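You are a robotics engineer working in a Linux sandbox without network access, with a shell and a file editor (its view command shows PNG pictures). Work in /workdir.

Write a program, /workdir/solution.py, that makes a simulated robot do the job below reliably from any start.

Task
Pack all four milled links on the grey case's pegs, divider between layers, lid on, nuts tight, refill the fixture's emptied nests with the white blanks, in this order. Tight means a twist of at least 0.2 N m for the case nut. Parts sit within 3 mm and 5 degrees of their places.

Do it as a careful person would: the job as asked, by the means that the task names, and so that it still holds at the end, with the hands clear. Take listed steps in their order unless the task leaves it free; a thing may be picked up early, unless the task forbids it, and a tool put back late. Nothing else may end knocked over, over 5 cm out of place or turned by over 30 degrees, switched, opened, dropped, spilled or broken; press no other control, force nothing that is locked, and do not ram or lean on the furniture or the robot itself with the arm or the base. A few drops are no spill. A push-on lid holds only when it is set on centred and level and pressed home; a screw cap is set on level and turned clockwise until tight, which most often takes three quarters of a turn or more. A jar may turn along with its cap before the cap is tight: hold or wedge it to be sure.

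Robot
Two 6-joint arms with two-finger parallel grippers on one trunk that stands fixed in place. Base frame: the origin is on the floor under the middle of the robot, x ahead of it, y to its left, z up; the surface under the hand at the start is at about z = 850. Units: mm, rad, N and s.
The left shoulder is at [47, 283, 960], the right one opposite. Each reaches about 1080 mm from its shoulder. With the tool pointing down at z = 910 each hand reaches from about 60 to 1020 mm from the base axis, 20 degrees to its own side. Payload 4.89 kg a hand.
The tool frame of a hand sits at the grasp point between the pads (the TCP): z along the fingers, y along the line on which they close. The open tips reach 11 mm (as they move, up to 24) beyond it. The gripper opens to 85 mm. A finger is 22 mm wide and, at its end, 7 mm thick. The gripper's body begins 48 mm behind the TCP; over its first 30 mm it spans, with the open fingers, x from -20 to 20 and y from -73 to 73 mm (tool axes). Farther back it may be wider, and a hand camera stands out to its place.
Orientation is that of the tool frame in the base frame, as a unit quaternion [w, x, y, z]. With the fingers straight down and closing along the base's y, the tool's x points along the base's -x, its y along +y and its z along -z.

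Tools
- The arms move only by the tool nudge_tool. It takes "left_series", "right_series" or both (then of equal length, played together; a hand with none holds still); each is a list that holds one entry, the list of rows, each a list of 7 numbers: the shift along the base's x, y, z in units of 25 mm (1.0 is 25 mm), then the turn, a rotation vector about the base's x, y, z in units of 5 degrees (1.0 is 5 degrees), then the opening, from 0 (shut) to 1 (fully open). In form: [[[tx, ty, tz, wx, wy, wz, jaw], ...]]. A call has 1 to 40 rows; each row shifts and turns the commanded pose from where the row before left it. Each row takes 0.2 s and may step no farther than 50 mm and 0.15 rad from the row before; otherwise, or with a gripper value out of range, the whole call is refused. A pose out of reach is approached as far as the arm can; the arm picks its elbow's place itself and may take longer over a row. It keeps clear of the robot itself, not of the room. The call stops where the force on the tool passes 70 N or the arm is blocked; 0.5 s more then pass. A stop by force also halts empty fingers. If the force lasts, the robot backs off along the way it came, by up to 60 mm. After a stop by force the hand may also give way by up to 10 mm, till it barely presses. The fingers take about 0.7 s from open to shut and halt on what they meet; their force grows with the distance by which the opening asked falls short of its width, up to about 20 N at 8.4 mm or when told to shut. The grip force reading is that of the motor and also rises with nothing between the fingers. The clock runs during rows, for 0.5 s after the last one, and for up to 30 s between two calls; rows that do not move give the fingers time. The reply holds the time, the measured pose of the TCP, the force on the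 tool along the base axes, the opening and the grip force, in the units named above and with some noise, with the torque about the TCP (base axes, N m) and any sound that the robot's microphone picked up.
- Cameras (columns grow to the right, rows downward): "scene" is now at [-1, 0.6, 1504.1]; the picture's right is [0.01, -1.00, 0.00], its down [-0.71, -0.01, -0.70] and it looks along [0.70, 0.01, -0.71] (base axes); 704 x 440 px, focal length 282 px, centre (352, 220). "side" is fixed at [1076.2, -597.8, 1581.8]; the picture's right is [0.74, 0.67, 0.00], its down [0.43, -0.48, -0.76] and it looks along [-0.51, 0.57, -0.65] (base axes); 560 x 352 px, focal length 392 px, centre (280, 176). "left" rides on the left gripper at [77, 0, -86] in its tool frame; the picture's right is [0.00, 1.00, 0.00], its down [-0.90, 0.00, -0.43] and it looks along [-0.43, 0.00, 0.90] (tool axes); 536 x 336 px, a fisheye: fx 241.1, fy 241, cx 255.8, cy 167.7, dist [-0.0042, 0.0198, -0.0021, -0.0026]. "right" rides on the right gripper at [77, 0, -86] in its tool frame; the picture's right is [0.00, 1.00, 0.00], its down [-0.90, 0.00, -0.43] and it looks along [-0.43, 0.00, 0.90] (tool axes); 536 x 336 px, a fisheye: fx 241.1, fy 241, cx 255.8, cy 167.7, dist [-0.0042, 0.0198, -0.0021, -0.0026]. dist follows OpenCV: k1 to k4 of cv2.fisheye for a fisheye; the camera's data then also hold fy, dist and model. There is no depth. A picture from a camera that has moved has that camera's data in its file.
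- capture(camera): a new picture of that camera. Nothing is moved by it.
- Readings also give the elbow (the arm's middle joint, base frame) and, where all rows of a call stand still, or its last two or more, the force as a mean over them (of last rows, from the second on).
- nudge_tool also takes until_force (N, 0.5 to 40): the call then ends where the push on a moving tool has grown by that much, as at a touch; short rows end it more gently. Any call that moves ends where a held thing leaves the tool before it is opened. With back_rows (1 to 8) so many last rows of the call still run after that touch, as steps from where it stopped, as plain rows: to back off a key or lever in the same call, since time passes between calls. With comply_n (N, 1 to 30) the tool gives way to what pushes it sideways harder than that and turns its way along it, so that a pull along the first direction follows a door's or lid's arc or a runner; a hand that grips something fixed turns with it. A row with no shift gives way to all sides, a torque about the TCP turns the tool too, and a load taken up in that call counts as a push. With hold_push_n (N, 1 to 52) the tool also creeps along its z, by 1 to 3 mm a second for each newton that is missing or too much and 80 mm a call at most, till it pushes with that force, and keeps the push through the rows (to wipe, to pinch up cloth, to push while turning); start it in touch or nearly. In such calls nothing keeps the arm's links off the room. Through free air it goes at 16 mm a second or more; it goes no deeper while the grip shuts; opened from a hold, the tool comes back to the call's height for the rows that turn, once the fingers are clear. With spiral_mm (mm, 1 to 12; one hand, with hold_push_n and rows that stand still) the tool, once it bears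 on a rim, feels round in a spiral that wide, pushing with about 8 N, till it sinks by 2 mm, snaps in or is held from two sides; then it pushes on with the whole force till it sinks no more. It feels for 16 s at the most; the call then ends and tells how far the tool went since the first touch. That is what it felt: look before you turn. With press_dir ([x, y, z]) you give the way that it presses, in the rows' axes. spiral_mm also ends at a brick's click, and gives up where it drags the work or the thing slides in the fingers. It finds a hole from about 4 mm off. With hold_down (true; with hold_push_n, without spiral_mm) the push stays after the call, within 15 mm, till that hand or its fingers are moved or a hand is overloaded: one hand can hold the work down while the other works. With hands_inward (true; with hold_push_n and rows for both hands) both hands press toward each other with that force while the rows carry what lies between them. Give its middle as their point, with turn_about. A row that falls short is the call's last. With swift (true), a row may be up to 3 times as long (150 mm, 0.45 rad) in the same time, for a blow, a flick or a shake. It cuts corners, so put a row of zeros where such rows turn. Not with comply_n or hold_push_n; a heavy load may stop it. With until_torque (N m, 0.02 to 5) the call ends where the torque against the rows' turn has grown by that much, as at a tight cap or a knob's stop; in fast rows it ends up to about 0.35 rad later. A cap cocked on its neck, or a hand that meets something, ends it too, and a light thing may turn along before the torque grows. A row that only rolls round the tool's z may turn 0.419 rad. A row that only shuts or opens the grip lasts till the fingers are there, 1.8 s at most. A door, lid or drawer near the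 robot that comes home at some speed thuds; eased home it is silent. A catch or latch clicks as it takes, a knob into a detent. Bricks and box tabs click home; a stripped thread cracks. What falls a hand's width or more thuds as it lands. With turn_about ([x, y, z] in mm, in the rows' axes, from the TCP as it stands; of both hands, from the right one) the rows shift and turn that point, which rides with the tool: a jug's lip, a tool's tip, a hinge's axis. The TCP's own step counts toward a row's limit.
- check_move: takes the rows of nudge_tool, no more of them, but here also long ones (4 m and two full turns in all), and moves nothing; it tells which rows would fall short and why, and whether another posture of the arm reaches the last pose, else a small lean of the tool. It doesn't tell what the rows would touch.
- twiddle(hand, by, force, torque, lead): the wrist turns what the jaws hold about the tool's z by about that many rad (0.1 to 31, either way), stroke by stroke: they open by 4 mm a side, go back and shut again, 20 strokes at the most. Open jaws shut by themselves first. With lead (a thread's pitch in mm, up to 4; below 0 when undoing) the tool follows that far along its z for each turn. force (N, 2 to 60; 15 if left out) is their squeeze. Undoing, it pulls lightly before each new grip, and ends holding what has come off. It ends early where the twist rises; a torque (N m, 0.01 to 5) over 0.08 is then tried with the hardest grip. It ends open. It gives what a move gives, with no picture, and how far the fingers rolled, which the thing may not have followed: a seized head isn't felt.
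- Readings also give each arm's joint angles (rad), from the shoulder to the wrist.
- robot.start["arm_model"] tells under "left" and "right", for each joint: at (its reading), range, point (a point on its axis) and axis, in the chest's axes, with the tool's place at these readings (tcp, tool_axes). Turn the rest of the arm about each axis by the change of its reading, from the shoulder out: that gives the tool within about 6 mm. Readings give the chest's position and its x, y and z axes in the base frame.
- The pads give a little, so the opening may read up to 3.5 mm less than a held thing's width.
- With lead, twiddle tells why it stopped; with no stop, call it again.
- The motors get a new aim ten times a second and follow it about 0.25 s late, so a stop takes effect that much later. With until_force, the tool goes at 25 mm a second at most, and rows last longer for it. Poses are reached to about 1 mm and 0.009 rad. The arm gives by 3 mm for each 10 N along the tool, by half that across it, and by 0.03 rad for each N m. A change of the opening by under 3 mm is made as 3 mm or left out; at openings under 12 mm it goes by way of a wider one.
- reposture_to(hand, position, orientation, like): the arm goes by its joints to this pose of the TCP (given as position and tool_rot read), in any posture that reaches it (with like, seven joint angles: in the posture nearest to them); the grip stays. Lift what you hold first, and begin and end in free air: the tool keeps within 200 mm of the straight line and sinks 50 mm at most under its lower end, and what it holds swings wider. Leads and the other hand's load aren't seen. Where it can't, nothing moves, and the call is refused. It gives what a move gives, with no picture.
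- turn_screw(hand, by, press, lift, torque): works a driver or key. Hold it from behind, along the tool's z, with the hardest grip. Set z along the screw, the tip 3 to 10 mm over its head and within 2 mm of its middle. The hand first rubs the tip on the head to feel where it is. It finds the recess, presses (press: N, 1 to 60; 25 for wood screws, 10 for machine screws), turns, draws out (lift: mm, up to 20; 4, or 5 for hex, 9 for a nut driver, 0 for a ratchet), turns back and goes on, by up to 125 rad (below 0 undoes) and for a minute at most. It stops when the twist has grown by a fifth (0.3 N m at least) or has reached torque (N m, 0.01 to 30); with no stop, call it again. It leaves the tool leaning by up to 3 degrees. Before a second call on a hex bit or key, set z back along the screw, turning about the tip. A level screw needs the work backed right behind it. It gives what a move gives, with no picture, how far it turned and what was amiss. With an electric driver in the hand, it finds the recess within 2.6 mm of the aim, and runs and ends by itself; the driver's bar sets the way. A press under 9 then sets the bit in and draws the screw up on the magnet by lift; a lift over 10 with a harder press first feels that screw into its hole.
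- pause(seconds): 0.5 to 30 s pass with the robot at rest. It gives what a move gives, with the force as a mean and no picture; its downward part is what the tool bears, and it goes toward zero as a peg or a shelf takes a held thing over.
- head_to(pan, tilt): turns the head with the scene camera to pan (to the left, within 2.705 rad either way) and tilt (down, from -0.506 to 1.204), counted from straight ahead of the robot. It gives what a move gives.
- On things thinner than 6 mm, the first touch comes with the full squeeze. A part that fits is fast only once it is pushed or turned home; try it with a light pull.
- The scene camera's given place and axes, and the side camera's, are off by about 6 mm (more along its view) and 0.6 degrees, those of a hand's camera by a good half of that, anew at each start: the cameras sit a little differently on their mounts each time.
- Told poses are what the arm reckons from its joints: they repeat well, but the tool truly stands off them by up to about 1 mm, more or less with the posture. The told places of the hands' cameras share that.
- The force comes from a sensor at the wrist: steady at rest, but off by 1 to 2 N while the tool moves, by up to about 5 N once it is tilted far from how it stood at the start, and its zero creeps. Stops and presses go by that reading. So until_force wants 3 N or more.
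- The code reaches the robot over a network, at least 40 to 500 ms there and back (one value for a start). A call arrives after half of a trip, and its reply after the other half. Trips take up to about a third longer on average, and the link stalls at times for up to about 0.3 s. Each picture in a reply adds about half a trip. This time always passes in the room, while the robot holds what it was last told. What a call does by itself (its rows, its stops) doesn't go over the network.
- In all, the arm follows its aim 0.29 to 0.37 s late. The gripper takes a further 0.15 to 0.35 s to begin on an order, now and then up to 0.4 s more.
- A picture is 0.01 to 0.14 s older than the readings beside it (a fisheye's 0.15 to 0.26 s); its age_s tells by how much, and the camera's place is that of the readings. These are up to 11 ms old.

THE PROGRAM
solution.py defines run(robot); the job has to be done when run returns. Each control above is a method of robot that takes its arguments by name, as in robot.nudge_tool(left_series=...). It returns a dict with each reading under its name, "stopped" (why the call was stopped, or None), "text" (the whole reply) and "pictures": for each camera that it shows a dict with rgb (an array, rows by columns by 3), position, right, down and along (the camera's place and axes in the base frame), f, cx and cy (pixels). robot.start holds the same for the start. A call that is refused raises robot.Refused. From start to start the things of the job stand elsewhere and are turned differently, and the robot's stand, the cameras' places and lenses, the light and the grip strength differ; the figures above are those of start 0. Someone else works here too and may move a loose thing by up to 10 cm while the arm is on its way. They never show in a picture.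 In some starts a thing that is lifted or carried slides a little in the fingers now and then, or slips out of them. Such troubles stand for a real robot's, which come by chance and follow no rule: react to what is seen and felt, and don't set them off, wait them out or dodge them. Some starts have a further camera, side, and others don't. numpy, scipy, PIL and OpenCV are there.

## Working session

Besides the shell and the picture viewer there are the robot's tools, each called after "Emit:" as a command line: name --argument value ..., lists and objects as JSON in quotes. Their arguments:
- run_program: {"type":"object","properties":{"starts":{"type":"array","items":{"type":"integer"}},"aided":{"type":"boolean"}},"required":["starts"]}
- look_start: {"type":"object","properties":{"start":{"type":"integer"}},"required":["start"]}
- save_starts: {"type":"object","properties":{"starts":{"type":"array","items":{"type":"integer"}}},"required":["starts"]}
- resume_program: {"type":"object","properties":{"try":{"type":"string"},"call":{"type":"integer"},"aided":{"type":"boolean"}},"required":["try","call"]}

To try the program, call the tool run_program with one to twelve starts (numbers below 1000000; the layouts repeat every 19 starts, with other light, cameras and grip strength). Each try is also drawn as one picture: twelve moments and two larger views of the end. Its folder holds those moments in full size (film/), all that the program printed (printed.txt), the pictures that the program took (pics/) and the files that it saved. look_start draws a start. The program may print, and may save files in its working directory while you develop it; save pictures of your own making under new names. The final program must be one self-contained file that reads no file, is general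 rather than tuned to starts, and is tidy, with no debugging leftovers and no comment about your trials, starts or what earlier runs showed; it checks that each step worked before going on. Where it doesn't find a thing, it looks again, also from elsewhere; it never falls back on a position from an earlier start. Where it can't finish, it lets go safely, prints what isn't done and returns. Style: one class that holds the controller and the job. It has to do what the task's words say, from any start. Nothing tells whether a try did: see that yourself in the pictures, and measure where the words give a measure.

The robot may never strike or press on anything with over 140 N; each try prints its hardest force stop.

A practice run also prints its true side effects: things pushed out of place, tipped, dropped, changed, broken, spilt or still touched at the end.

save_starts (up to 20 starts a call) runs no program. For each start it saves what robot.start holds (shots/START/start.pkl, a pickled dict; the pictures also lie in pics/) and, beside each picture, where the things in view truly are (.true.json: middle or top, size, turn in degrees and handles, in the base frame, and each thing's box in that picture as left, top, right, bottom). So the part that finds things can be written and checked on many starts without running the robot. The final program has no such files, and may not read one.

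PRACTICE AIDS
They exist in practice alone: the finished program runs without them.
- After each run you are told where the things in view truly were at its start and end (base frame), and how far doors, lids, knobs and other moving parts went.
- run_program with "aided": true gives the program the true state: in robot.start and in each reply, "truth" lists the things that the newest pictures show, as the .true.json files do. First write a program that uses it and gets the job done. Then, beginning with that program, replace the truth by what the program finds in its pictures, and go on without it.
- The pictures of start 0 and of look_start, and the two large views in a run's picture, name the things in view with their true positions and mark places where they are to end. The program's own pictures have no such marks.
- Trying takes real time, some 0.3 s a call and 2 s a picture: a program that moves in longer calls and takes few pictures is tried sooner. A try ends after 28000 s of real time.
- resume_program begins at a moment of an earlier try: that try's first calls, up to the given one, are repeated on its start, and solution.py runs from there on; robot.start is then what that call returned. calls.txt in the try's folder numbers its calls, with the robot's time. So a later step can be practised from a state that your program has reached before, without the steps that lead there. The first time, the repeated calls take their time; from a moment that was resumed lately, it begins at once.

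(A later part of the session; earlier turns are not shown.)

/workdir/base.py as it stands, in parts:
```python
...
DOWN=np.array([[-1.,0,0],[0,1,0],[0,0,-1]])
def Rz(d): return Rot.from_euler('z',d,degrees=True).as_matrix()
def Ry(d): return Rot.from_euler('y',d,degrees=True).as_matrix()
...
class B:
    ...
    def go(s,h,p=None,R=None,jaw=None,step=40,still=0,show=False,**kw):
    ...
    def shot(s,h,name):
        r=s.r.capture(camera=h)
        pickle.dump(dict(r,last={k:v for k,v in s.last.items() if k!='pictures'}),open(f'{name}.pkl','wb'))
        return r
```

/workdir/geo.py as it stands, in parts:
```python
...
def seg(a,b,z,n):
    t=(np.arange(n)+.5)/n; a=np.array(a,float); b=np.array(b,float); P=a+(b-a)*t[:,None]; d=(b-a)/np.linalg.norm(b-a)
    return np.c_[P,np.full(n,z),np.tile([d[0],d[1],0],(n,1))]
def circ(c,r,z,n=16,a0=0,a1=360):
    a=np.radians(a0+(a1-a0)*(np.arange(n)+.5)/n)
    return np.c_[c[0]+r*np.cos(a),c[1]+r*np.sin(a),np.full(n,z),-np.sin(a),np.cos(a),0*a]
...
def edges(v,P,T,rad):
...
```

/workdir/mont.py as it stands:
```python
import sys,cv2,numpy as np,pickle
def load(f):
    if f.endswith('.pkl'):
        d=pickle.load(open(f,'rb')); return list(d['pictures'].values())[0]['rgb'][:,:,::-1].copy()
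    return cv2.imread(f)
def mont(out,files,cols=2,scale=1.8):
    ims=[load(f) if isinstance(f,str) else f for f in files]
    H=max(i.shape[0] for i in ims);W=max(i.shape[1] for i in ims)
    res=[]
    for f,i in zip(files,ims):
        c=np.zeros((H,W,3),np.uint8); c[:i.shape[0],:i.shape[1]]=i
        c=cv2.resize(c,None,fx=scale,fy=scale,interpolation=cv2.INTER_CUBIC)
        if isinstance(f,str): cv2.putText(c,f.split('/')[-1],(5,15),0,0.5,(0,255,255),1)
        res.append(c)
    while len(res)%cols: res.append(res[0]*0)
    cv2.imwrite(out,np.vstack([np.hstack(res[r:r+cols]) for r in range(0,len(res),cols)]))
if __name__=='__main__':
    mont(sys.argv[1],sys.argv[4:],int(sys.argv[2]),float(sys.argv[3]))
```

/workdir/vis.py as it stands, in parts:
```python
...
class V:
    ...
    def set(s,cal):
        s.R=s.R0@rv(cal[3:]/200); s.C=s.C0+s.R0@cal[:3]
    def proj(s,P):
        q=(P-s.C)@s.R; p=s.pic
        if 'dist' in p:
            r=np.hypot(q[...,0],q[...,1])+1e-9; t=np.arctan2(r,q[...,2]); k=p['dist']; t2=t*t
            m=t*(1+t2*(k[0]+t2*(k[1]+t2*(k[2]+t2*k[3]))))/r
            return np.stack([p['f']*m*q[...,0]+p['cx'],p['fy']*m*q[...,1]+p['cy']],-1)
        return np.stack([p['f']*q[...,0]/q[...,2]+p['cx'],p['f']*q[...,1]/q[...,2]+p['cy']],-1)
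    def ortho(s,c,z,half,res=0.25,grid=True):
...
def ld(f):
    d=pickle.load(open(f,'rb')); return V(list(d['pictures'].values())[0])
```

View /workdir/v/a.png

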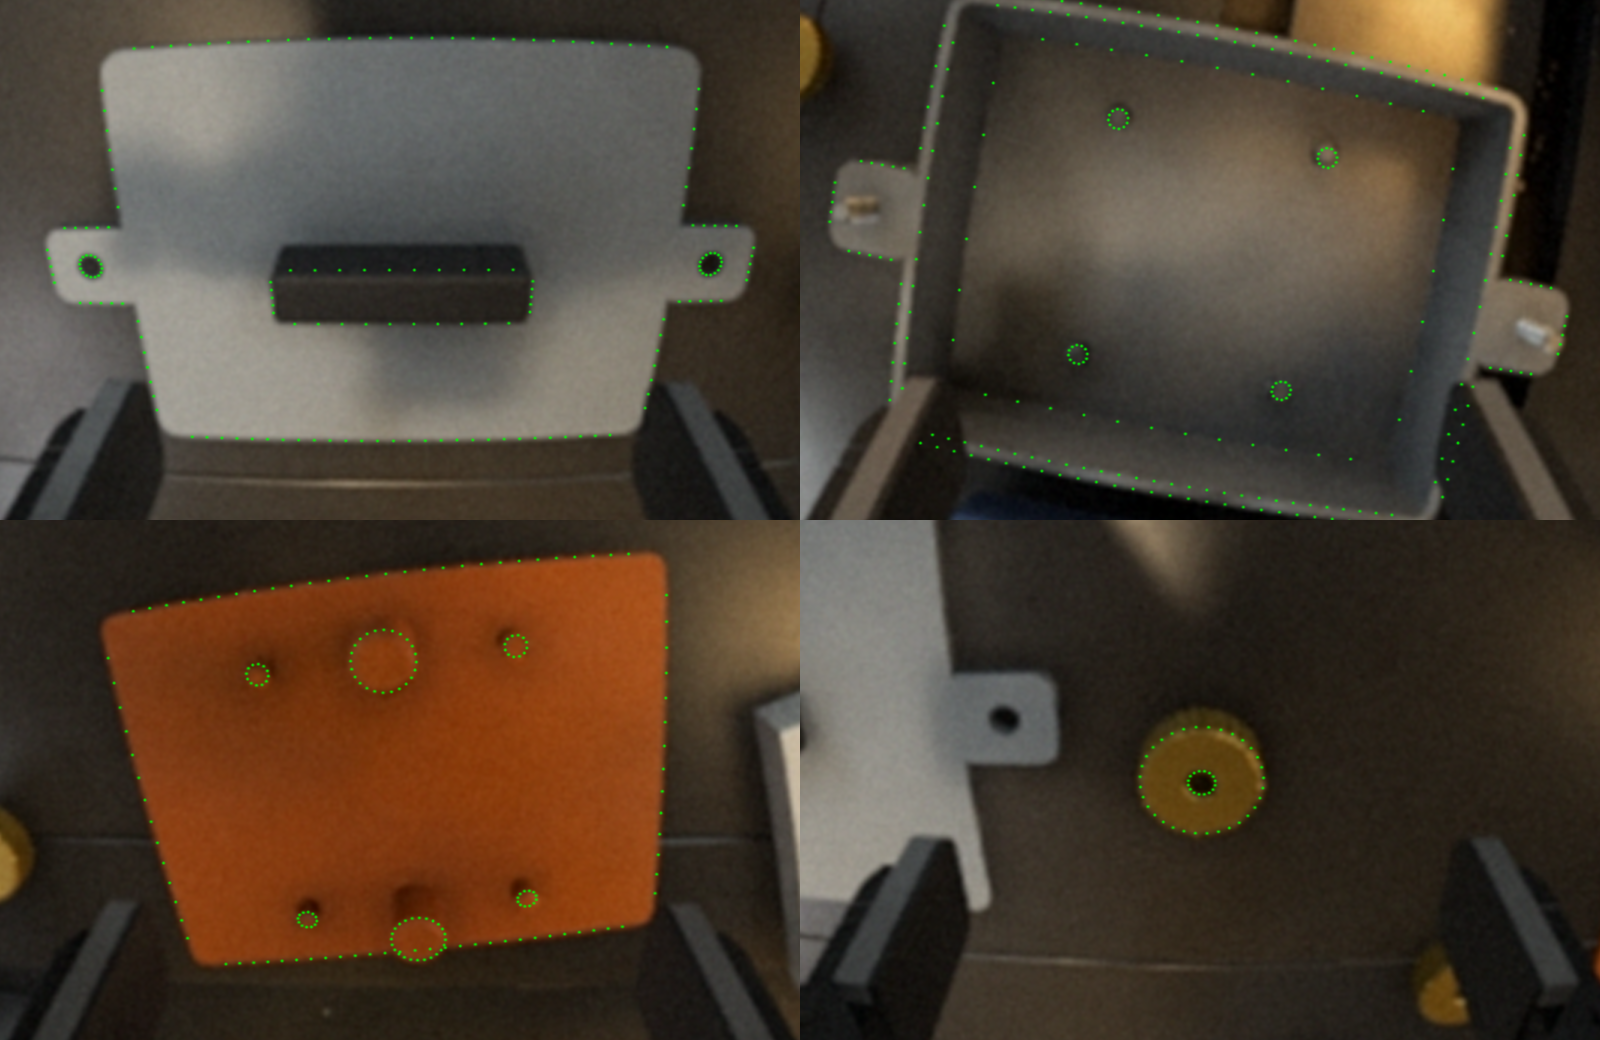

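```bash
cd /workdir; cat base.py > solution.py; cat >> solution.py <<'E'
def run(robot):
    b=B(robot)
    b.go('right',[500,-100,1000],Rz(90)@DOWN,jaw=0.38)
    b.go('left',[500,130,1050],Rz(-90)@Ry(-55)@DOWN)
    b.go('left',[500,130,1050],DOWN)
    b.go('left',[500,20,1000],Rz(-90)@Ry(-50)@DOWN,still=3); b.shot('left','grip')
    b.go('left',[500,200,1050],DOWN)
    b.go('right',[330,-430,1080],DOWN,jaw=1)
    def rel(h,d,still=2):
        r=robot.nudge_tool(**{h+'_series':[[[d[0]/25,d[1]/25,d[2]/25,0,0,d[3]/5,b.jaw[h]]]+[[0]*6+[b.jaw[h]]]*still]})
        print('rel',d,r[h+'_position'],r[h+'_tool_rot'])
    b.go('right',[650,-100,960],DOWN,still=2)
    for d in [(0,0,0,0),(0,0,0,0),(.3,0,0,0),(.3,0,0,0),(-.3,0,0,0),(-.3,0,0,0),(0,.3,0,0),(0,.3,0,0),(0,-.3,0,0),(0,-.3,0,0),(0,0,-5,0),(0,0,-5,0),(0,0,-5,0),(0,0,15,0),(0,0,0,.3),(0,0,0,.3),(0,0,0,-.3),(0,0,0,-.3)]: rel('right',d)
    b.go('right',[330,-430,1080],DOWN,jaw=1)
    for name,c,yaw,put in (('R',(806,101),90,(420,120)),('L',(806,457),-90,(350,250))):
        lean=25.5; R=Rz(yaw)@Ry(lean)@DOWN
        s,co=np.sin(np.radians(lean)),np.cos(np.radians(lean))
        tip=np.array([c[0],c[1],927+2+11*s])+R[:,2]*[1,1,0]*8
        g=tip-24*R[:,2]
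        b.go('left',[700,280,1030],R,jaw=1)
        b.go('left',g+[0,0,60],R,still=3); b.shot('left',name+'_view')
        b.go('left',g+[0,0,22],R,jaw=0.5,still=5); b.shot('left',name+'_pre')
        b.go('left',g,R,step=4,until_force=6)
        b.go('left',jaw=0,still=1)
        b.go('left',g+[0,0,45],R,step=8,still=3); b.shot('left',name+'_held')
        b.go('left',[700,280,g[2]+45],R)
        b.go('left',[*put,g[2]+45],R)
        b.go('left',[*put,g[2]-65],R)
        b.go('left',[*put,g[2]-85],R,step=3,until_force=4)
        b.go('left',jaw=0.5,still=3)
        b.go('left',[*put,1030],R,jaw=1)
        b.go('left',[700,280,1030],R,jaw=1)
        i=0
        for dx,dy,dz,le,dyaw in ((0,0,60,25.5,0),(0,0,35,25.5,0),(30,0,50,25.5,0),(-40,0,50,25.5,0),(0,0,50,40,0),(0,-25,50,10,0),(0,-20,50,25,30),(0,-20,50,25,-30)):
            b.go('left',g+[dx,dy,dz],Rz(yaw+dyaw)@Ry(le)@DOWN,still=3); b.shot('left',f'{name}_empty{i}'); i+=1
        b.go('left',[700,280,1030],R,jaw=1)
E
```

```text
(no output)
```

Emit:
run_program --starts '[0]' --aided true

```text
start 0: the program ran to its end; ended at 148 s after 93 calls; force stops 0; side effects: none; picture: runs/005_start0/film.png
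truly, at the start (base frame, mm): milled link middle [806.0, 101.0, 935.0], turned 0.0 degrees; milled link middle [806.0, 457.0, 935.0], turned 0.0 degrees; milled link middle [638.0, -350.0, 862.0], turned -2.0 degrees; milled link middle [706.0, -350.0, 862.0], turned 3.0 degrees; case divider middle [504.0, 128.0, 860.0], turned 97.0 degrees; case lid middle [446.0, -186.0, 861.0], turned -90.0 degrees; case nut middle [454.0, -60.0, 858.0], turned -12.0 degrees; case nut middle [521.0, 12.0, 858.0], turned -14.0 degrees; white blank middle [523.0, 254.0, 858.0], turned -67.0 degrees; white blank middle [458.0, 345.0, 858.0], turned 66.0 degrees; aluminium blank middle [638.0, -180.0, 862.0], turned 2.0 degrees; link case middle [655.0, -25.0, 879.0], turned 0.0 degrees; four-nest fixture middle [816.0, 285.0, 922.0], turned 0.0 degrees; aluminium blank middle [706.0, -177.0, 862.0], turned -3.0 degrees; tray for blanks middle [745.0, -180.0, 861.0], turned 0.0 degrees
truly, at the end (base frame, mm): milled link middle [422.0, 113.0, 858.0], turned 0.0 degrees; milled link middle [350.0, 257.0, 858.0], turned 0.0 degrees; milled link middle [638.0, -350.0, 862.0], turned -2.0 degrees; milled link middle [706.0, -350.0, 862.0], turned 3.0 degrees; case divider middle [504.0, 128.0, 860.0], turned 97.0 degrees; case lid middle [446.0, -186.0, 861.0], turned -90.0 degrees; case nut middle [454.0, -60.0, 858.0], turned -12.0 degrees; case nut middle [521.0, 12.0, 858.0], turned -14.0 degrees; white blank middle [523.0, 254.0, 858.0], turned -67.0 degrees; white blank middle [458.0, 345.0, 858.0], turned 66.0 degrees; four-nest fixture middle [816.0, 285.0, 922.0], turned 0.0 degrees; vise screw middle [899.0, 258.0, 883.0], turned to 0.0 degrees (shut 0.0, open 1080.0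); aluminium blank middle [865.0, 457.0, 935.0], turned 0.0 degrees; aluminium blank middle [865.0, 101.0, 935.0], turned 0.0 degrees; sliding jaw middle [965.0, 257.0, 914.0], slid to 0.1 (shut -1.0, open 12.0); link case middle [655.0, -25.0, 879.0], turned 0.0 degrees
truly, parts that move: vise screw turns from 0 (shut) to 1080 (open) degrees: 0 at the start, 0 to 0 on the way, 0 at the end; sliding jaw slides from -1 (shut) to 12 (open) mm: 0.1 at the start, 0.1 to 0.1 on the way, 0.1 at the end; near left ball plunger slides from 0 (shut) to 2 (open) mm: -0 at the start, -0 to -0 on the way, -0 at the end; spindle guard turns from 0 (shut) to 100 (open) degrees: 0 at the start, 0 to 0 on the way, 0 at the end; far left ball plunger slides from 0 (shut) to 2 (open) mm: -0 at the start, -0 to -0 on the way, -0 at the end
.8] [-0.5, -0.2, -1.8] 85.3 0.1 None []
left go [ 806.    87.9 1005.4] -> [805.3, 88.4, 1005.6] [0.3, -0.9, -0.9] 85.3 0.2 None []
left go [ 700.  280. 1030.] -> [699.4, 281.0, 1029.6] [0.2, -0.8, -1.5] 85.3 0.1 None []
left go [ 700.  280. 1030.] -> [699.6, 280.4, 1030.3] [0.2, 1.3, -0.3] 85.3 0.1 None []
left go [ 806.   450.1 1015.4] -> [805.3, 451.4, 1015.5] [0.0, 1.1, 0.4] 85.3 0.1 None []
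left go [806.  450.1 977.4] -> [805.5, 451.1, 977.9] [-0.1, 0.5, 0.8] 43.2 0.1 None []
left go [806.  450.1 955.4] -> [806.1, 450.9, 959.4] [-0.3, 0.9, 1.0] 42.9 0.0 stopped in row 6 (left hand): the force on the tool changed by as much as was asked; the commanded pose now lies on the row's line, as far along as the tool got []
left go [806.1 450.9 959.4] -> [806.2, 450.3, 960.6] [1.7, 1.1, 2.4] 31.7 19.7 None []
left go [ 806.   450.1 1000.4] -> [806.0, 450.8, 999.4] [-0.1, 0.5, -1.7] 31.7 19.7 None []
left go [ 700.   280.  1000.4] -> [699.5, 279.6, 999.8] [0.2, 1.2, -1.5] 31.7 19.7 None []
left go [ 350.   250.  1000.4] -> [349.6, 250.6, 999.8] [-0.1, 1.0, -1.1] 31.7 19.9 None []
left go [350.  250.  890.4] -> [349.6, 250.2, 890.1] [-0.1, 1.1, -1.4] 31.7 19.7 None []
left go [350.  250.  870.4] -> [349.2, 250.4, 883.5] [-0.3, 1.0, -0.3] 31.7 20.1 stopped in row 4 (left hand): the force on the tool changed by as much as was asked; the commanded pose now lies on the row's line, as far along as the tool got []
left go [349.2 250.4 883.5] -> [349.2, 250.4, 883.5] [-0.5, 1.2, -0.5] 42.1 0.0 None []
left go [ 350.  250. 1030.] -> [349.6, 250.0, 1030.1] [-0.2, 0.6, 1.0] 85.3 0.1 None []
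left go [ 700.  280. 1030.] -> [700.8, 279.6, 1029.6] [0.4, 0.8, 0.1] 85.3 0.1 None []
left go [ 806.   450.1 1015.4] -> [806.3, 450.1, 1015.7] [0.1, 0.7, -0.4] 85.3 0.1 None []
left go [806.  450.1 990.4] -> [806.4, 449.8, 990.2] [-0.1, 0.6, 1.2] 85.3 0.0 None []
left go [ 836.   450.1 1005.4] -> [836.0, 450.0, 1005.4] [0.0, 1.0, -0.4] 85.3 0.1 None []
left go [ 766.   450.1 1005.4] -> [767.0, 449.4, 1005.6] [0.7, 1.2, 0.2] 85.3 0.2 None []
left go [ 806.   450.1 1005.4] -> [806.9, 450.0, 1005.4] [-0.1, 1.9, -0.7] 85.3 0.1 None []
left go [ 806.   425.1 1005.4] -> [806.8, 425.2, 1005.7] [-0.2, 0.6, -0.7] 85.3 0.0 None []
left go [ 806.   430.1 1005.4] -> [806.7, 430.3, 1005.3] [0.0, 0.6, -0.9] 85.3 0.0 None []
left go [ 806.   430.1 1005.4] -> [806.3, 430.1, 1005.6] [0.5, 0.7, -1.0] 85.3 0.1 None []
left go [ 700.  280. 1030.] -> [700.3, 279.7, 1030.2] [0.4, 1.3, -0.9] 85.3 0.0 None []
```

```bash
cd /workdir; R=runs/005_start0; sed -n 8,42p $R/printed.txt | cut -c1-130; python3 mont.py v/a.png 3 1.2 $R/grip.pkl $R/R_view.pkl $R/R_pre.pkl $R/R_held.pkl $R/R_empty1.pkl $R/R_empty3.pkl $R/L_view.pkl $R/L_held.pkl $R/L_empty1.pkl
```

```text
rel (0, 0, 0, 0) [650.1, -100.3, 960.3] [-0.001, 0.0, 1.0, 0.001]
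rel (0, 0, 0, 0) [650.1, -100.3, 960.2] [-0.001, 0.0, 1.0, 0.001]
rel (0.3, 0, 0, 0) [651.2, -100.3, 960.4] [-0.001, 0.0, 1.0, 0.001]
rel (0.3, 0, 0, 0) [651.2, -100.3, 960.4] [-0.001, 0.0, 1.0, 0.001]
rel (-0.3, 0, 0, 0) [651.2, -100.3, 960.4] [-0.001, 0.0, 1.0, 0.001]
rel (-0.3, 0, 0, 0) [650.4, -100.4, 960.0] [-0.001, 0.0, 1.0, 0.001]
rel (0, 0.3, 0, 0) [650.4, -100.4, 960.0] [-0.001, 0.0, 1.0, 0.001]
rel (0, 0.3, 0, 0) [650.6, -99.4, 960.2] [-0.001, 0.0, 1.0, 0.001]
rel (0, -0.3, 0, 0) [650.2, -100.3, 960.2] [-0.001, 0.0, 1.0, 0.001]
rel (0, -0.3, 0, 0) [650.2, -100.3, 960.2] [-0.001, 0.0, 1.0, 0.001]
rel (0, 0, -5, 0) [650.6, -100.3, 954.9] [-0.001, 0.0, 1.0, 0.001]
rel (0, 0, -5, 0) [650.3, -100.4, 950.0] [-0.001, 0.0, 1.0, 0.001]
rel (0, 0, -5, 0) [650.4, -100.4, 944.7] [-0.001, 0.0, 1.0, 0.001]
rel (0, 0, 15, 0) [650.2, -100.5, 959.8] [-0.001, 0.0, 1.0, 0.001]
rel (0, 0, 0, 0.3) [650.2, -100.5, 959.8] [-0.001, 0.0, 1.0, 0.001]
rel (0, 0, 0, 0.3) [650.2, -100.5, 959.8] [-0.001, -0.004, 1.0, 0.001]
rel (0, 0, 0, -0.3) [650.2, -100.5, 959.8] [-0.001, -0.004, 1.0, 0.001]
rel (0, 0, 0, -0.3) [650.2, -100.5, 959.8] [-0.001, 0.0, 1.0, 0.001]
right go [ 330. -430. 1080.] -> [329.7, -429.0, 1079.3] [0.7, -0.2, 0.1] 85.3 0.2 None []
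left go [ 700.  280. 1030.] -> [700.7, 279.2, 1030.1] [-0.6, -1.7, -1.2] 85.3 0.0 None []
left go [ 806.   107.9 1015.4] -> [806.5, 106.6, 1015.8] [-0.2, -0.9, -1.4] 85.3 0.1 None []
left go [806.  107.9 977.4] -> [807.0, 106.6, 977.9] [-0.3, -0.8, -1.4] 43.2 0.1 None []
left go [806.  107.9 955.4] -> [806.9, 106.4, 955.3] [0.0, -1.0, -0.7] 43.2 0.0 None []
left go [806.  107.9 955.4] -> [806.8, 106.4, 955.3] [-0.3, -1.7, -0.9] 31.7 19.6 None []
left go [ 806.   107.9 1000.4] -> [806.6, 107.3, 1001.0] [-0.1, -1.2, -3.1] 31.7 19.9 None []
left go [ 700.   280.  1000.4] -> [700.7, 278.5, 1000.4] [0.7, -0.9, -1.6] 31.7 20.4 None []
left go [ 420.   120.  1000.4] -> [420.6, 118.9, 1000.3] [-0.2, -1.7, -3.2] 31.7 19.9 None []
left go [420.  120.  890.4] -> [420.6, 118.3, 890.6] [0.5, -1.4, -2.3] 31.7 19.9 None []
left go [420.  120.  870.4] -> [421.2, 118.3, 878.2] [-0.1, -0.8, -1.4] 31.7 20.1 stopped in row 7 (left hand): the force on the t
left go [421.2 118.3 878.2] -> [421.2, 118.3, 878.2] [-0.2, -0.9, -1.3] 42.4 0.0 None []
left go [ 420.  120. 1030.] -> [419.5, 120.8, 1029.7] [-0.6, -0.1, -1.8] 85.3 0.0 None []
left go [ 700.  280. 1030.] -> [699.8, 280.6, 1030.0] [0.1, -1.1, -1.2] 85.3 0.1 None []
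left go [ 806.   107.9 1015.4] -> [805.5, 108.0, 1015.2] [-0.2, -0.3, -1.1] 85.3 0.1 None []
left go [806.  107.9 990.4] -> [805.5, 108.1, 990.4] [0.3, -0.7, -0.8] 85.3 0.0 None []
left go [ 836.   107.9 1005.4] -> [835.7, 108.2, 1005.4] [-0.3, -0.7, -1.6] 85.3 0.0 None []
```

View /workdir/v/a.png

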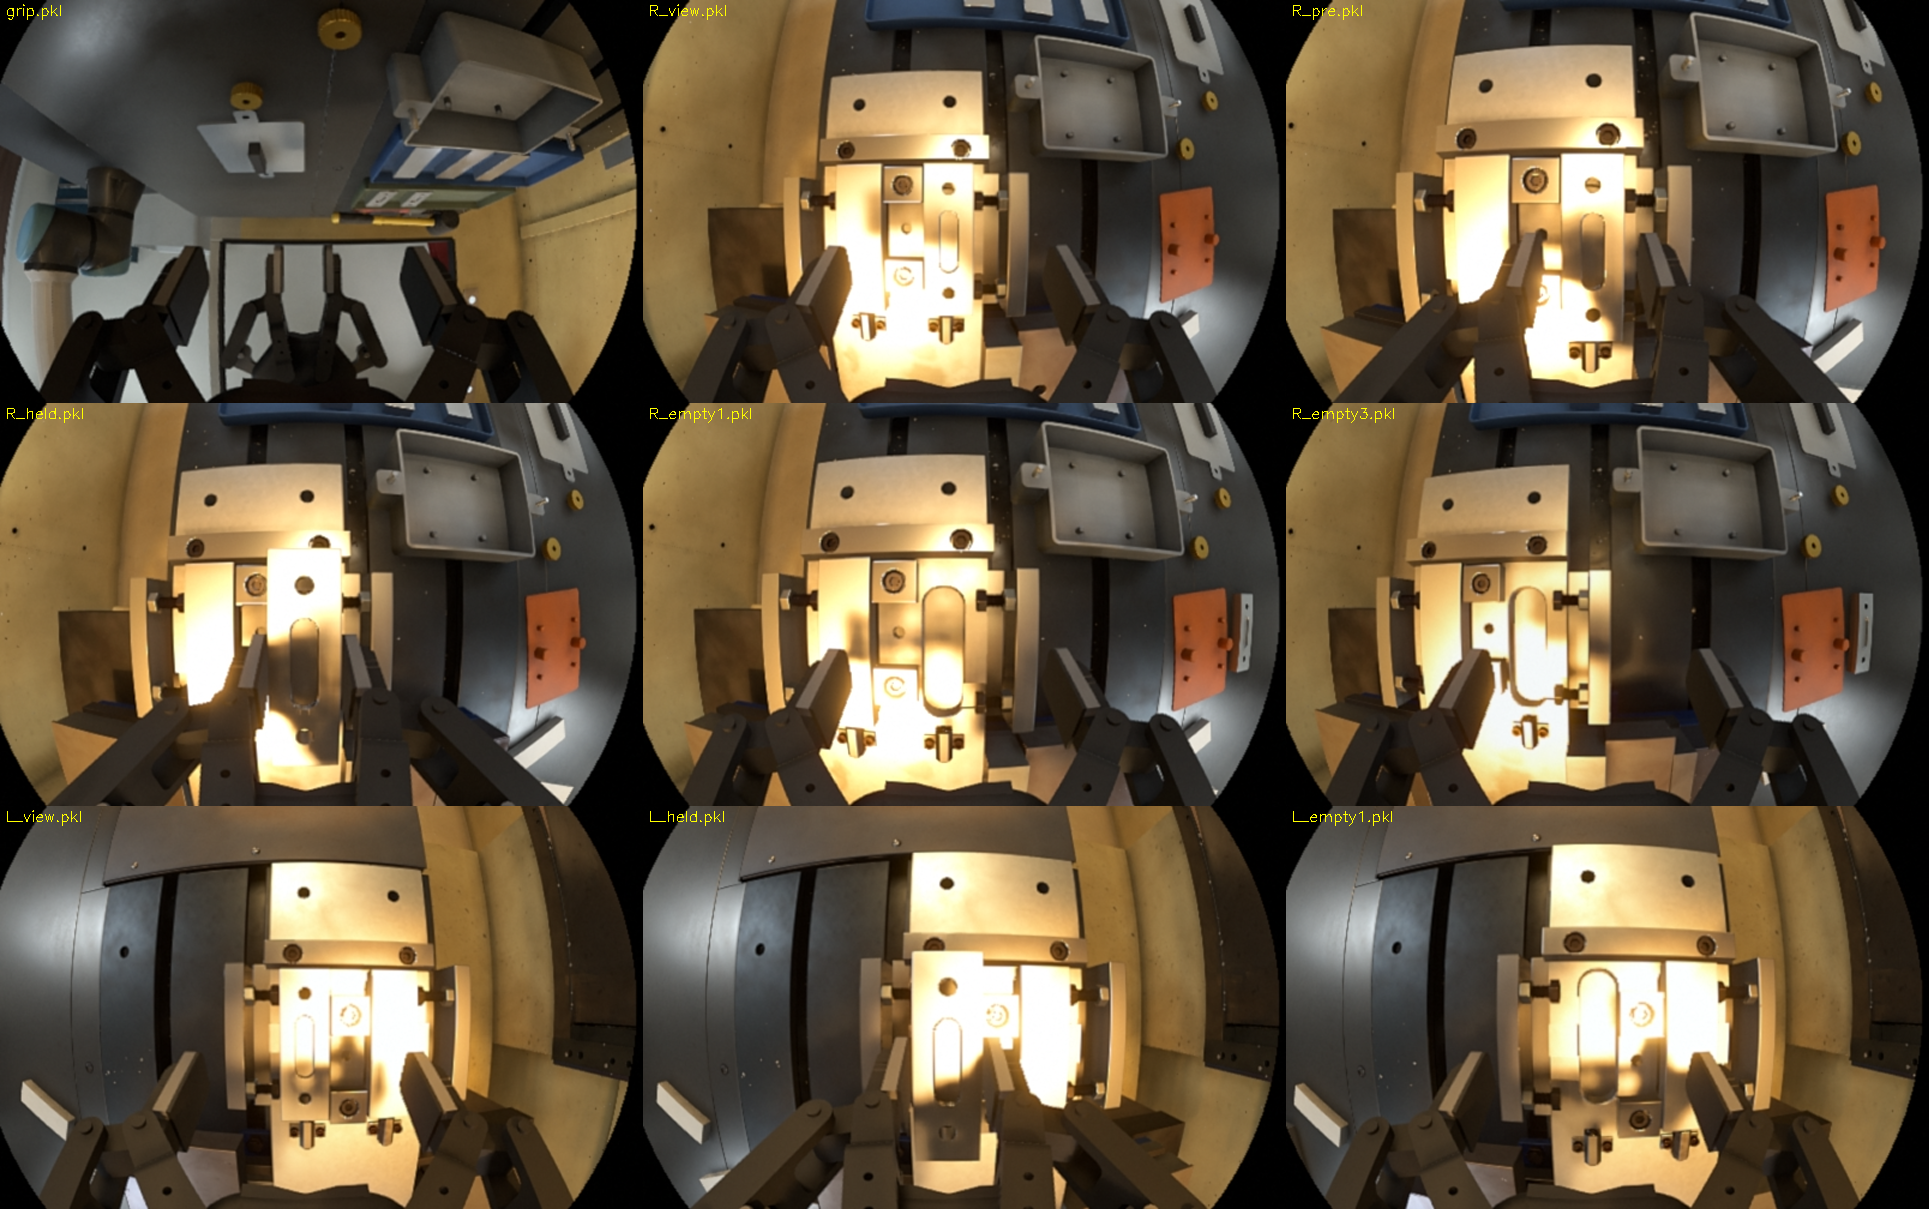

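```bash
cd /workdir; python3 - <<'E'
from vis import *
import mont
R='runs/005_start0/'
ims=[ld(R+'R_empty1.pkl').ortho((826,81),927,(90,110),0.25), ld(R+'L_empty1.pkl').ortho((826,477),927,(90,110),0.25),
 ld('runs/002_start0/fixR_lo.pkl').ortho((826,81),943,(90,110),0.25), ld(R+'L_empty3.pkl').ortho((826,477),927,(90,110),0.25)]
mont.mont('v/a.png',ims,2,1.0)
E
cat base.py > solution.py; cat >> solution.py <<'E'
def run(robot):
    b=B(robot)
    def rel(h,d,still=1):
        r=robot.nudge_tool(**{h+'_series':[[[d[0]/25,d[1]/25,d[2]/25,0,0,d[3]/5,b.jaw[h]]]+[[0]*6+[b.jaw[h]]]*still]})
        return r
    b.go('right',[650,-100,960],DOWN,still=2)
    for ax in (1,0,3):
        c=0; o=[]
        for s in [1]*12+[-1]*16+[1]*8:
            d=[0,0,0,0]; d[ax]=s*(.15 if ax<3 else .1); c+=d[ax]
            r=rel('right',d); o.append((round(c,2),round(r['right_position'][ax]-[650,-100][ax],1) if ax<3 else r['right_joint angles'][6]))
        d[ax]=-c; rel('right',d)
        print(ax,' '.join(f'{a}:{b_}' for a,b_ in o))
    for k in range(8):
        rel('right',[0,3,8,2]); r=rel('right',[0,-3+.15,-8,-2+.1]); print(k,r['right_position'],r['right_joint angles'])
E
```

```text
(no output)
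```

View /workdir/v/a.png

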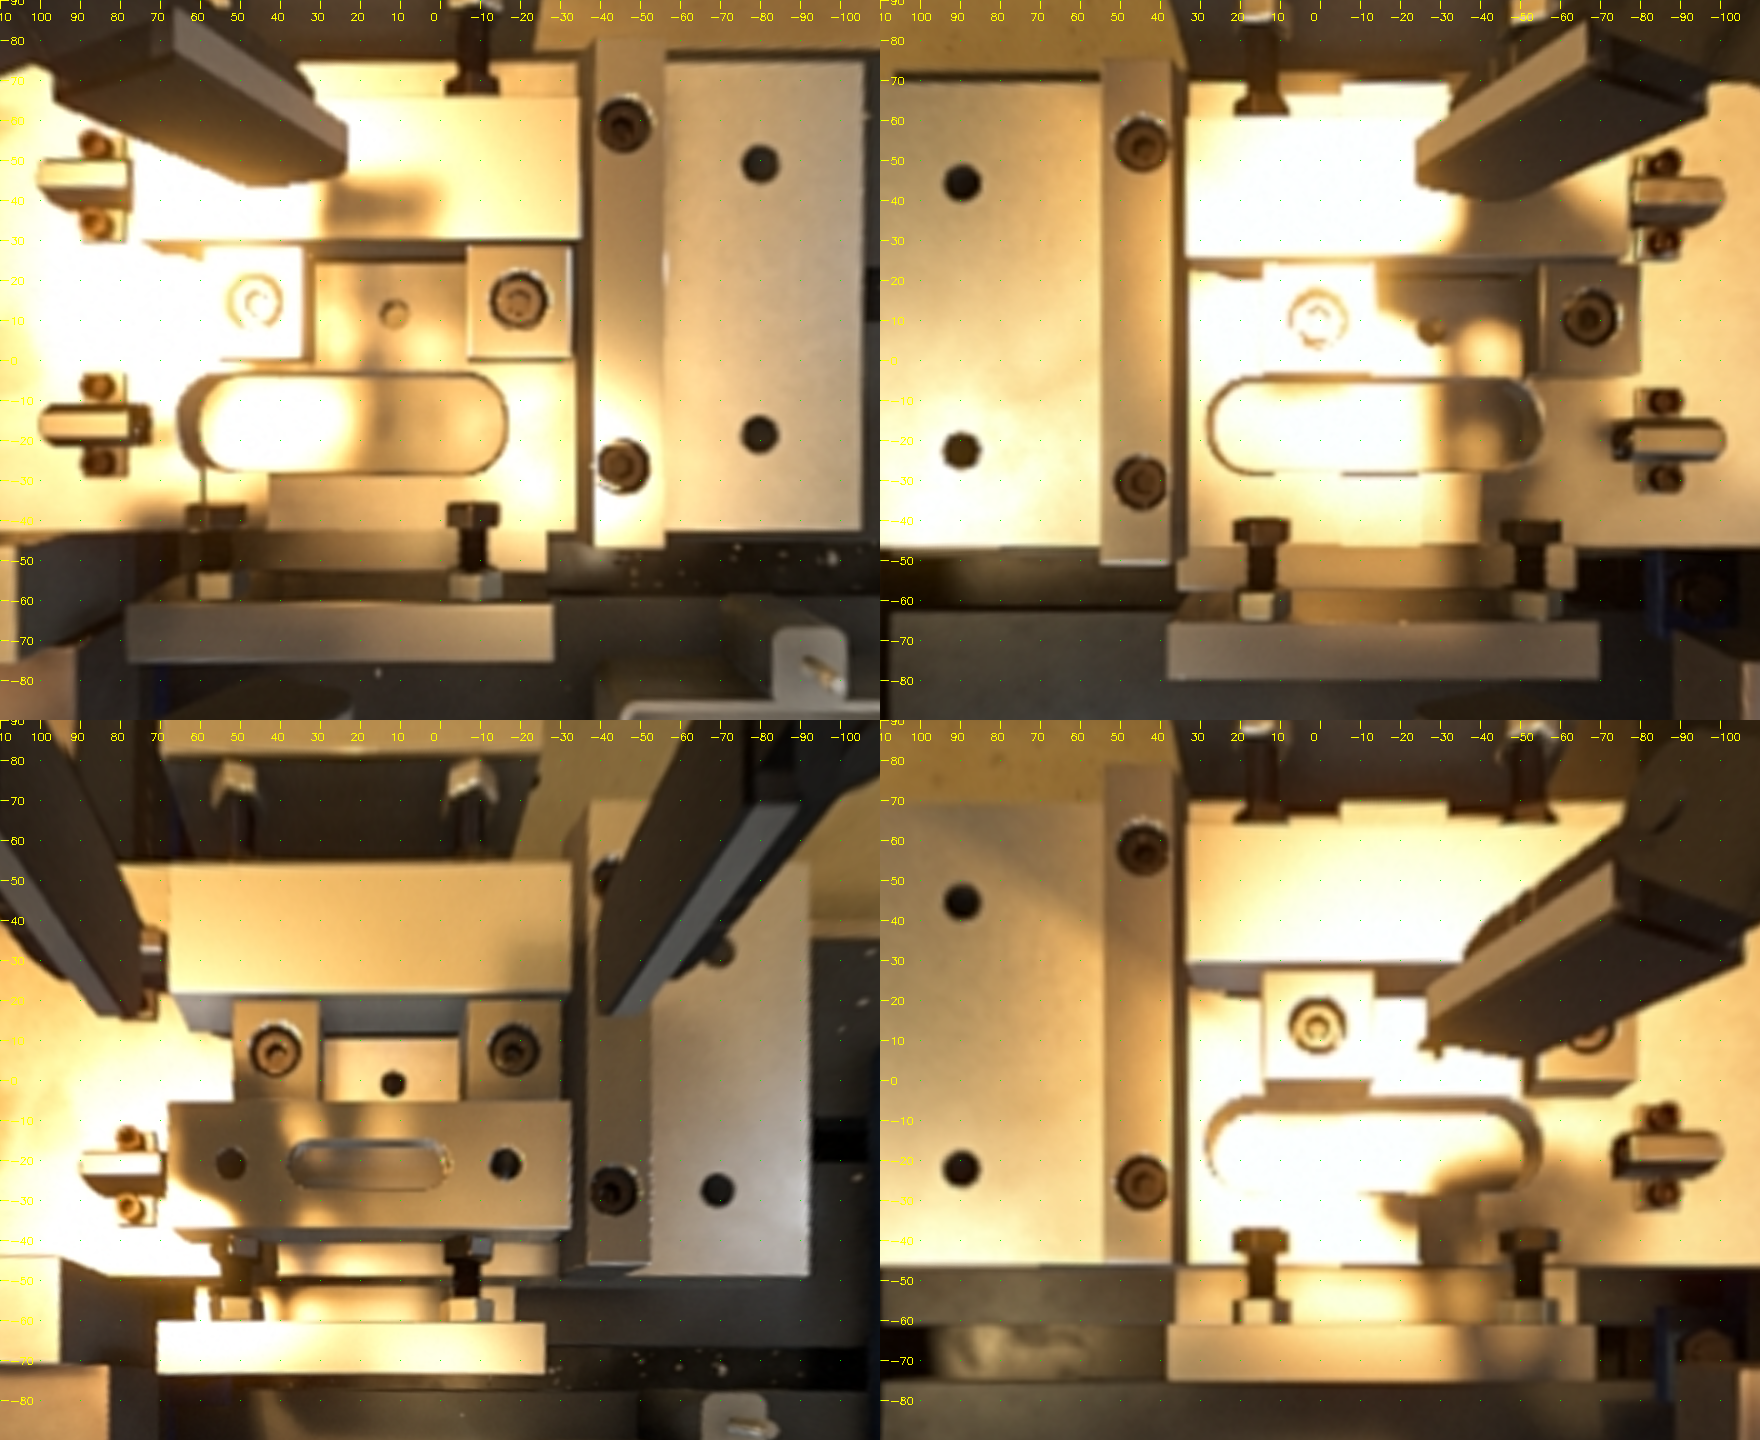

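Emit:
run_program --starts '[0]'

```text
start 0: the program ran to its end; ended at 145 s after 128 calls; force stops 0; side effects: none; picture: runs/006_start0/film.png
truly, at the start (base frame, mm): milled link middle [806.0, 101.0, 935.0], turned 0.0 degrees; milled link middle [806.0, 457.0, 935.0], turned 0.0 degrees; milled link middle [638.0, -350.0, 862.0], turned -2.0 degrees; milled link middle [706.0, -350.0, 862.0], turned 3.0 degrees; case divider middle [504.0, 128.0, 860.0], turned 97.0 degrees; case lid middle [446.0, -186.0, 861.0], turned -90.0 degrees; case nut middle [454.0, -60.0, 858.0], turned -12.0 degrees; case nut middle [521.0, 12.0, 858.0], turned -14.0 degrees; white blank middle [523.0, 254.0, 858.0], turned -67.0 degrees; white blank middle [458.0, 345.0, 858.0], turned 66.0 degrees; aluminium blank middle [638.0, -180.0, 862.0], turned 2.0 degrees; link case middle [655.0, -25.0, 879.0], turned 0.0 degrees; four-nest fixture middle [816.0, 285.0, 922.0], turned 0.0 degrees; aluminium blank middle [706.0, -177.0, 862.0], turned -3.0 degrees; tray for blanks middle [745.0, -180.0, 861.0], turned 0.0 degrees
truly, at the end (base frame, mm): milled link middle [806.0, 101.0, 935.0], turned 0.0 degrees; milled link middle [806.0, 457.0, 935.0], turned 0.0 degrees; milled link middle [638.0, -350.0, 862.0], turned -2.0 degrees; milled link middle [706.0, -350.0, 862.0], turned 3.0 degrees; case divider middle [504.0, 128.0, 860.0], turned 97.0 degrees; case lid middle [446.0, -186.0, 861.0], turned -90.0 degrees; case nut middle [454.0, -60.0, 858.0], turned -12.0 degrees; case nut middle [521.0, 12.0, 858.0], turned -14.0 degrees; white blank middle [523.0, 254.0, 858.0], turned -67.0 degrees; white blank middle [458.0, 345.0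, 858.0], turned 66.0 degrees; link case middle [655.0, -25.0, 879.0], turned 0.0 degrees; aluminium blank middle [638.0, -180.0, 862.0], turned 2.0 degrees; aluminium blank middle [706.0, -177.0, 862.0], turned -3.0 degrees; tray for blanks middle [745.0, -180.0, 861.0], turned 0.0 degrees; aluminium blank middle [774.0, -180.0, 862.0], turned 1.0 degrees; tray for milled parts middle [745.0, -350.0, 861.0], turned 0.0 degrees
right go [ 650. -100.  960.] -> [649.7, -99.6, 960.2] [0.8, -0.3, -0.6] 85.3 0.1 None []
1 0.15:0.5 0.3:0.5 0.45:0.5 0.6:0.5 0.75:0.5 0.9:0.5 1.05:0.5 1.2:0.5 1.35:1.3 1.5:1.2 1.65:1.2 1.8:1.2 1.65:1.2 1.5:1.2 1.35:1.2 1.2:1.2 1.05:1.2 0.9:1.2 0.75:1.2 0.6:1.2 0.45:0.1 0.3:0.2 0.15:0.2 -0.0:0.2 -0.15:0.2 -0.3:0.2 -0.45:0.1 -0.6:0.2 -0.45:0.2 -0.3:0.2 -0.15:0.2 -0.0:0.2 0.15:0.2 0.3:0.2 0.45:0.2 0.6:0.2
0 0.15:-0.4 0.3:-0.4 0.45:-0.4 0.6:-0.4 0.75:-0.4 0.9:0.7 1.05:0.6 1.2:0.6 1.35:0.6 1.5:0.6 1.65:0.6 1.8:0.6 1.65:0.6 1.5:0.6 1.35:0.6 1.2:0.6 1.05:0.6 0.9:0.6 0.75:0.6 0.6:0.6 0.45:-0.4 0.3:-0.4 0.15:-0.4 -0.0:-0.4 -0.15:-0.4 -0.3:-0.4 -0.45:-0.4 -0.6:-0.4 -0.45:-0.4 -0.3:-0.4 -0.15:-0.4 -0.0:-0.4 0.15:-0.4 0.3:-0.4 0.45:-0.4 0.6:-0.4
3 0.1:0.297 0.2:0.297 0.3:0.297 0.4:0.288 0.5:0.288 0.6:0.288 0.7:0.288 0.8:0.288 0.9:0.279 1.0:0.279 1.1:0.279 1.2:0.279 1.1:0.279 1.0:0.279 0.9:0.279 0.8:0.279 0.7:0.279 0.6:0.288 0.5:0.288 0.4:0.288 0.3:0.288 0.2:0.288 0.1:0.297 0.0:0.297 -0.1:0.297 -0.2:0.297 -0.3:0.297 -0.4:0.305 -0.3:0.305 -0.2:0.305 -0.1:0.297 -0.0:0.297 0.1:0.297 0.2:0.297 0.3:0.297 0.4:0.288
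0 [649.3, -99.9, 960.8] [0.297, 0.464, 0.0, 1.463, 1.925, 1.571, 0.297]
1 [649.1, -99.5, 960.6] [0.297, 0.466, 0.0, 1.461, 1.923, 1.571, 0.293]
2 [649.1, -99.9, 960.4] [0.297, 0.466, 0.0, 1.463, 1.923, 1.571, 0.293]
3 [649.4, -99.7, 960.3] [0.297, 0.466, 0.0, 1.461, 1.923, 1.571, 0.284]
4 [649.5, -99.6, 960.0] [0.297, 0.466, 0.0, 1.461, 1.923, 1.571, 0.284]
5 [649.5, -99.6, 960.6] [0.297, 0.466, 0.0, 1.461, 1.923, 1.571, 0.286]
6 [649.5, -99.4, 960.5] [0.297, 0.466, 0.0, 1.463, 1.927, 1.571, 0.288]
7 [649.2, -99.7, 960.1] [0.297, 0.466, 0.0, 1.464, 1.927, 1.571, 0.281]
```

```bash
cd /workdir; cat > geo2.py <<'E'
from geo import *
import mont
def box(x0,x1,y0,y1,z,st=5,m=1.5):
    nx=max(2,int(abs(x1-x0)/st)); ny=max(2,int(abs(y1-y0)/st)); x0,x1=sorted((x0,x1)); y0,y1=sorted((y0,y1))
    return x0,x1,y0,y1
def bx(x0,x1,y0,y1,z,nx,ny,m=1.5):
    x0,x1=sorted((x0,x1)); y0,y1=sorted((y0,y1))
    return [seg((x0+m,y0),(x1-m,y0),z,nx),seg((x1,y0+m),(x1,y1-m),z,ny),seg((x1-m,y1),(x0+m,y1),z,nx),seg((x0,y1-m),(x0,y0+m),z,ny)]
D={}
for n,s,cy in(('R',-1,101),('L',1,457)):
    D[n]=dict(h1=0,h2=66.5,hy=(98 if s<0 else 108),hr=4.5,pz=927,p0=-24.5,p1=92,pe=(123 if s<0 else 133),
      s1=-7,s2=72,sy=64,sr=6.5,sz=937,e0=-26,e1=94,ei=56,eo=72,
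      f0=-53,f1=-40,fa=-45,fb=52,fz=943,
      r0=43,r1=75,ra=-50,rb=50,rz=943,
      k0=16.5,k1=42,ka=(12 if s<0 else 9),kb=(35.5 if s<0 else 33),kc=(-25.5 if s<0 else -29),kd=(-49 if s<0 else -53),kz=940,
      b0=-18,ba=33,bb=-28,bz=935)
LK={'R':dict(x=806,y=101,z=943),'L':dict(x=806,y=457,z=943)}
def model(n,d,link=False):
    s=-1 if n=='R' else 1
    o=[circ((d['h1'],s*d['hy']),d['hr'],d['pz']),circ((d['h2'],s*d['hy']),d['hr'],d['pz']),circ((d['s1'],s*d['sy']),d['sr'],d['sz']),circ((d['s2'],s*d['sy']),d['sr'],d['sz']),
       seg((d['p0'],s*80),(d['p0'],s*115),d['pz'],10),seg((d['p1'],s*80),(d['p1'],s*115),d['pz'],10),seg((-20,s*d['pe']),(88,s*d['pe']),d['pz'],20)]
    o+=bx(d['e0'],d['e1'],s*d['ei'],s*d['eo'],d['sz'],24,4)+bx(d['f0'],d['f1'],d['fa'],d['fb'],d['fz'],3,20)+bx(d['r0'],d['r1'],d['ra'],d['rb'],d['rz'],6,20)
    o+=bx(d['k0'],d['k1'],d['ka'],d['kb'],d['kz'],6,6)+bx(d['k0'],d['k1'],d['kc'],d['kd'],d['kz'],6,6)
    o+=[circ(((d['k0']+d['k1'])/2,(d[a]+d[b])/2),6.5,d['kz']) for a,b in(('ka','kb'),('kc','kd'))]
    M=np.vstack(o); M[:,:2]+=[806,101 if s<0 else 457]
    if link:
        l=LK[n]; K=np.vstack(bx(-16,16,-50,50,l['z'],8,24)+[circ((0,t*34),3.85,l['z'],24) for t in(1,-1)]); K[:,:2]+=[l['x'],l['y']]; M=np.vstack([M,K])
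    return M[:,:3],M[:,3:]
R='runs/005_start0/'
views={n:[ld(f) for f in sorted(glob.glob(R+n+'_empty*.pkl'))+[R+n+'_view.pkl']] for n in D}
views['R']+=[ld('runs/002_start0/'+f+'.pkl') for f in('fixR_hi','fixR_lo','fixR_lo90')]; views['L']+=[ld('runs/002_start0/fixL_lo.pkl')]
mask=np.zeros((336,536),np.uint8)
for poly in([(150,198),(178,198),(180,290),(190,336),(25,336),(60,255),(110,250),(128,225)],[(358,198),(332,198),(330,290),(325,336),(490,336),(450,255),(400,250),(382,225)],[(180,312),(340,312),(340,336),(180,336)]): cv2.fillPoly(mask,[np.array(poly)],1)
for vs in views.values():
    for i,v in enumerate(vs): v.mask=mask; v.g=v.f; v.link=i>=8
keys=[(D[n],k) for n in D for k in D[n] if k[0]!='b']+[(LK[n],k) for n in D for k in LK[n]]
x=np.r_[1.3,-1.5,0,0,0,0,[d[k] for d,k in keys]]; x0=x.copy()
def unpack(x):
    for (d,k),val in zip(keys,x[6:]): d[k]=val
    for vs in views.values():
        for v in vs: v.set(x[:6])
for it,rad in enumerate([7,6,5,4,4,3,3,2,2,1.5]):
    unpack(x); obs={n:[edges(v,*model(n,D[n],v.link),rad) for v in views[n]] for n in D}
    pw=np.r_[np.full(6,.1),[(3 if it<2 else .2) for n,k in keys]]
    def res(x):
        unpack(x); o=[]
        for n in D:
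            PP=[model(n,D[n],l)[0] for l in(0,1)]
            for v,(q,nn,w) in zip(views[n],obs[n]): o.append(((v.proj(PP[v.link])-q)*nn).sum(1)*w)
        r=np.concatenate(o); sg=rad/4; r=np.sign(r)*sg*np.sqrt(np.log1p((r/sg)**2))
        return np.r_[r,(x-x0)*pw]
    x=least_squares(res,x,max_nfev=8).x
r=res(x); print('cal',x[:6].round(2),'rms',r.std())
for n in D: print(n,{k:round(float(v),1) for k,v in D[n].items()},{k:round(float(v),2) for k,v in LK[n].items()})
np.save('calL0.npy',x[:6])
ims=[]
for n,i,z in(('R',1,935),('L',1,935)):
    v=views[n][i]; ims.append(v.ortho((806,101 if n=='R' else 457),z,(45,75),0.17))
for n,i in(('R',10),('L',8)):
    v=views[n][i]; P,T=model(n,D[n],v.link); im=cv2.resize(v.rgb[:,:,::-1],None,fx=2.6,fy=2.6,interpolation=cv2.INTER_CUBIC)
    for u in v.proj(P): cv2.circle(im,tuple(((u*2.6+.8)*16).astype(int)),16,(255,0,0),-1,cv2.LINE_AA,4)
    c=(v.proj(P).mean(0)*2.6).astype(int); ims.append(cv2.getRectSubPix(im,(880,620),(int(c[0]),int(c[1]))))
mont.mont('v/a.png',ims,2,1)
E
python3 geo2.py
```

```text
cal [ 0.06  0.45  1.83 -1.09  2.03  0.02] rms 0.2605337517308805
R {'h1': -0.5, 'h2': 65.7, 'hy': 97.0, 'hr': 4.5, 'pz': 927.8, 'p0': -24.2, 'p1': 90.7, 'pe': 122.1, 's1': -7.6, 's2': 66.8, 'sy': 59.4, 'sr': 5.8, 'sz': 946.9, 'e0': -25.3, 'e1': 86.1, 'ei': 52.7, 'eo': 68.2, 'f0': -51.7, 'f1': -38.5, 'fa': -44.5, 'fb': 52.0, 'fz': 942.7, 'r0': 43.4, 'r1': 74.9, 'ra': -50.4, 'rb': 49.6, 'rz': 943.3, 'k0': 15.7, 'k1': 43.9, 'ka': 12.2, 'kb': 34.0, 'kc': -25.3, 'kd': -48.6, 'kz': 941.4, 'b0': -18.0, 'ba': 33.0, 'bb': -28.0, 'bz': 935.0} {'x': 806.22, 'y': 100.56, 'z': 943.15}
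L {'h1': -0.7, 'h2': 65.5, 'hy': 107.1, 'hr': 4.4, 'pz': 927.4, 'p0': -24.4, 'p1': 90.5, 'pe': 132.1, 's1': -7.6, 's2': 66.8, 'sy': 58.7, 'sr': 5.9, 'sz': 946.1, 'e0': -25.7, 'e1': 86.0, 'ei': 48.6, 'eo': 67.6, 'f0': -51.8, 'f1': -39.2, 'fa': -43.4, 'fb': 53.4, 'fz': 942.8, 'r0': 43.3, 'r1': 74.8, 'ra': -50.4, 'rb': 49.5, 'rz': 943.0, 'k0': 17.3, 'k1': 41.9, 'ka': 6.3, 'kb': 32.9, 'kc': -30.8, 'kd': -54.1, 'kz': 941.1, 'b0': -18.0, 'ba': 33.0, 'bb': -28.0, 'bz': 935.0} {'x': 806.05, 'y': 456.56, 'z': 943.09}
```

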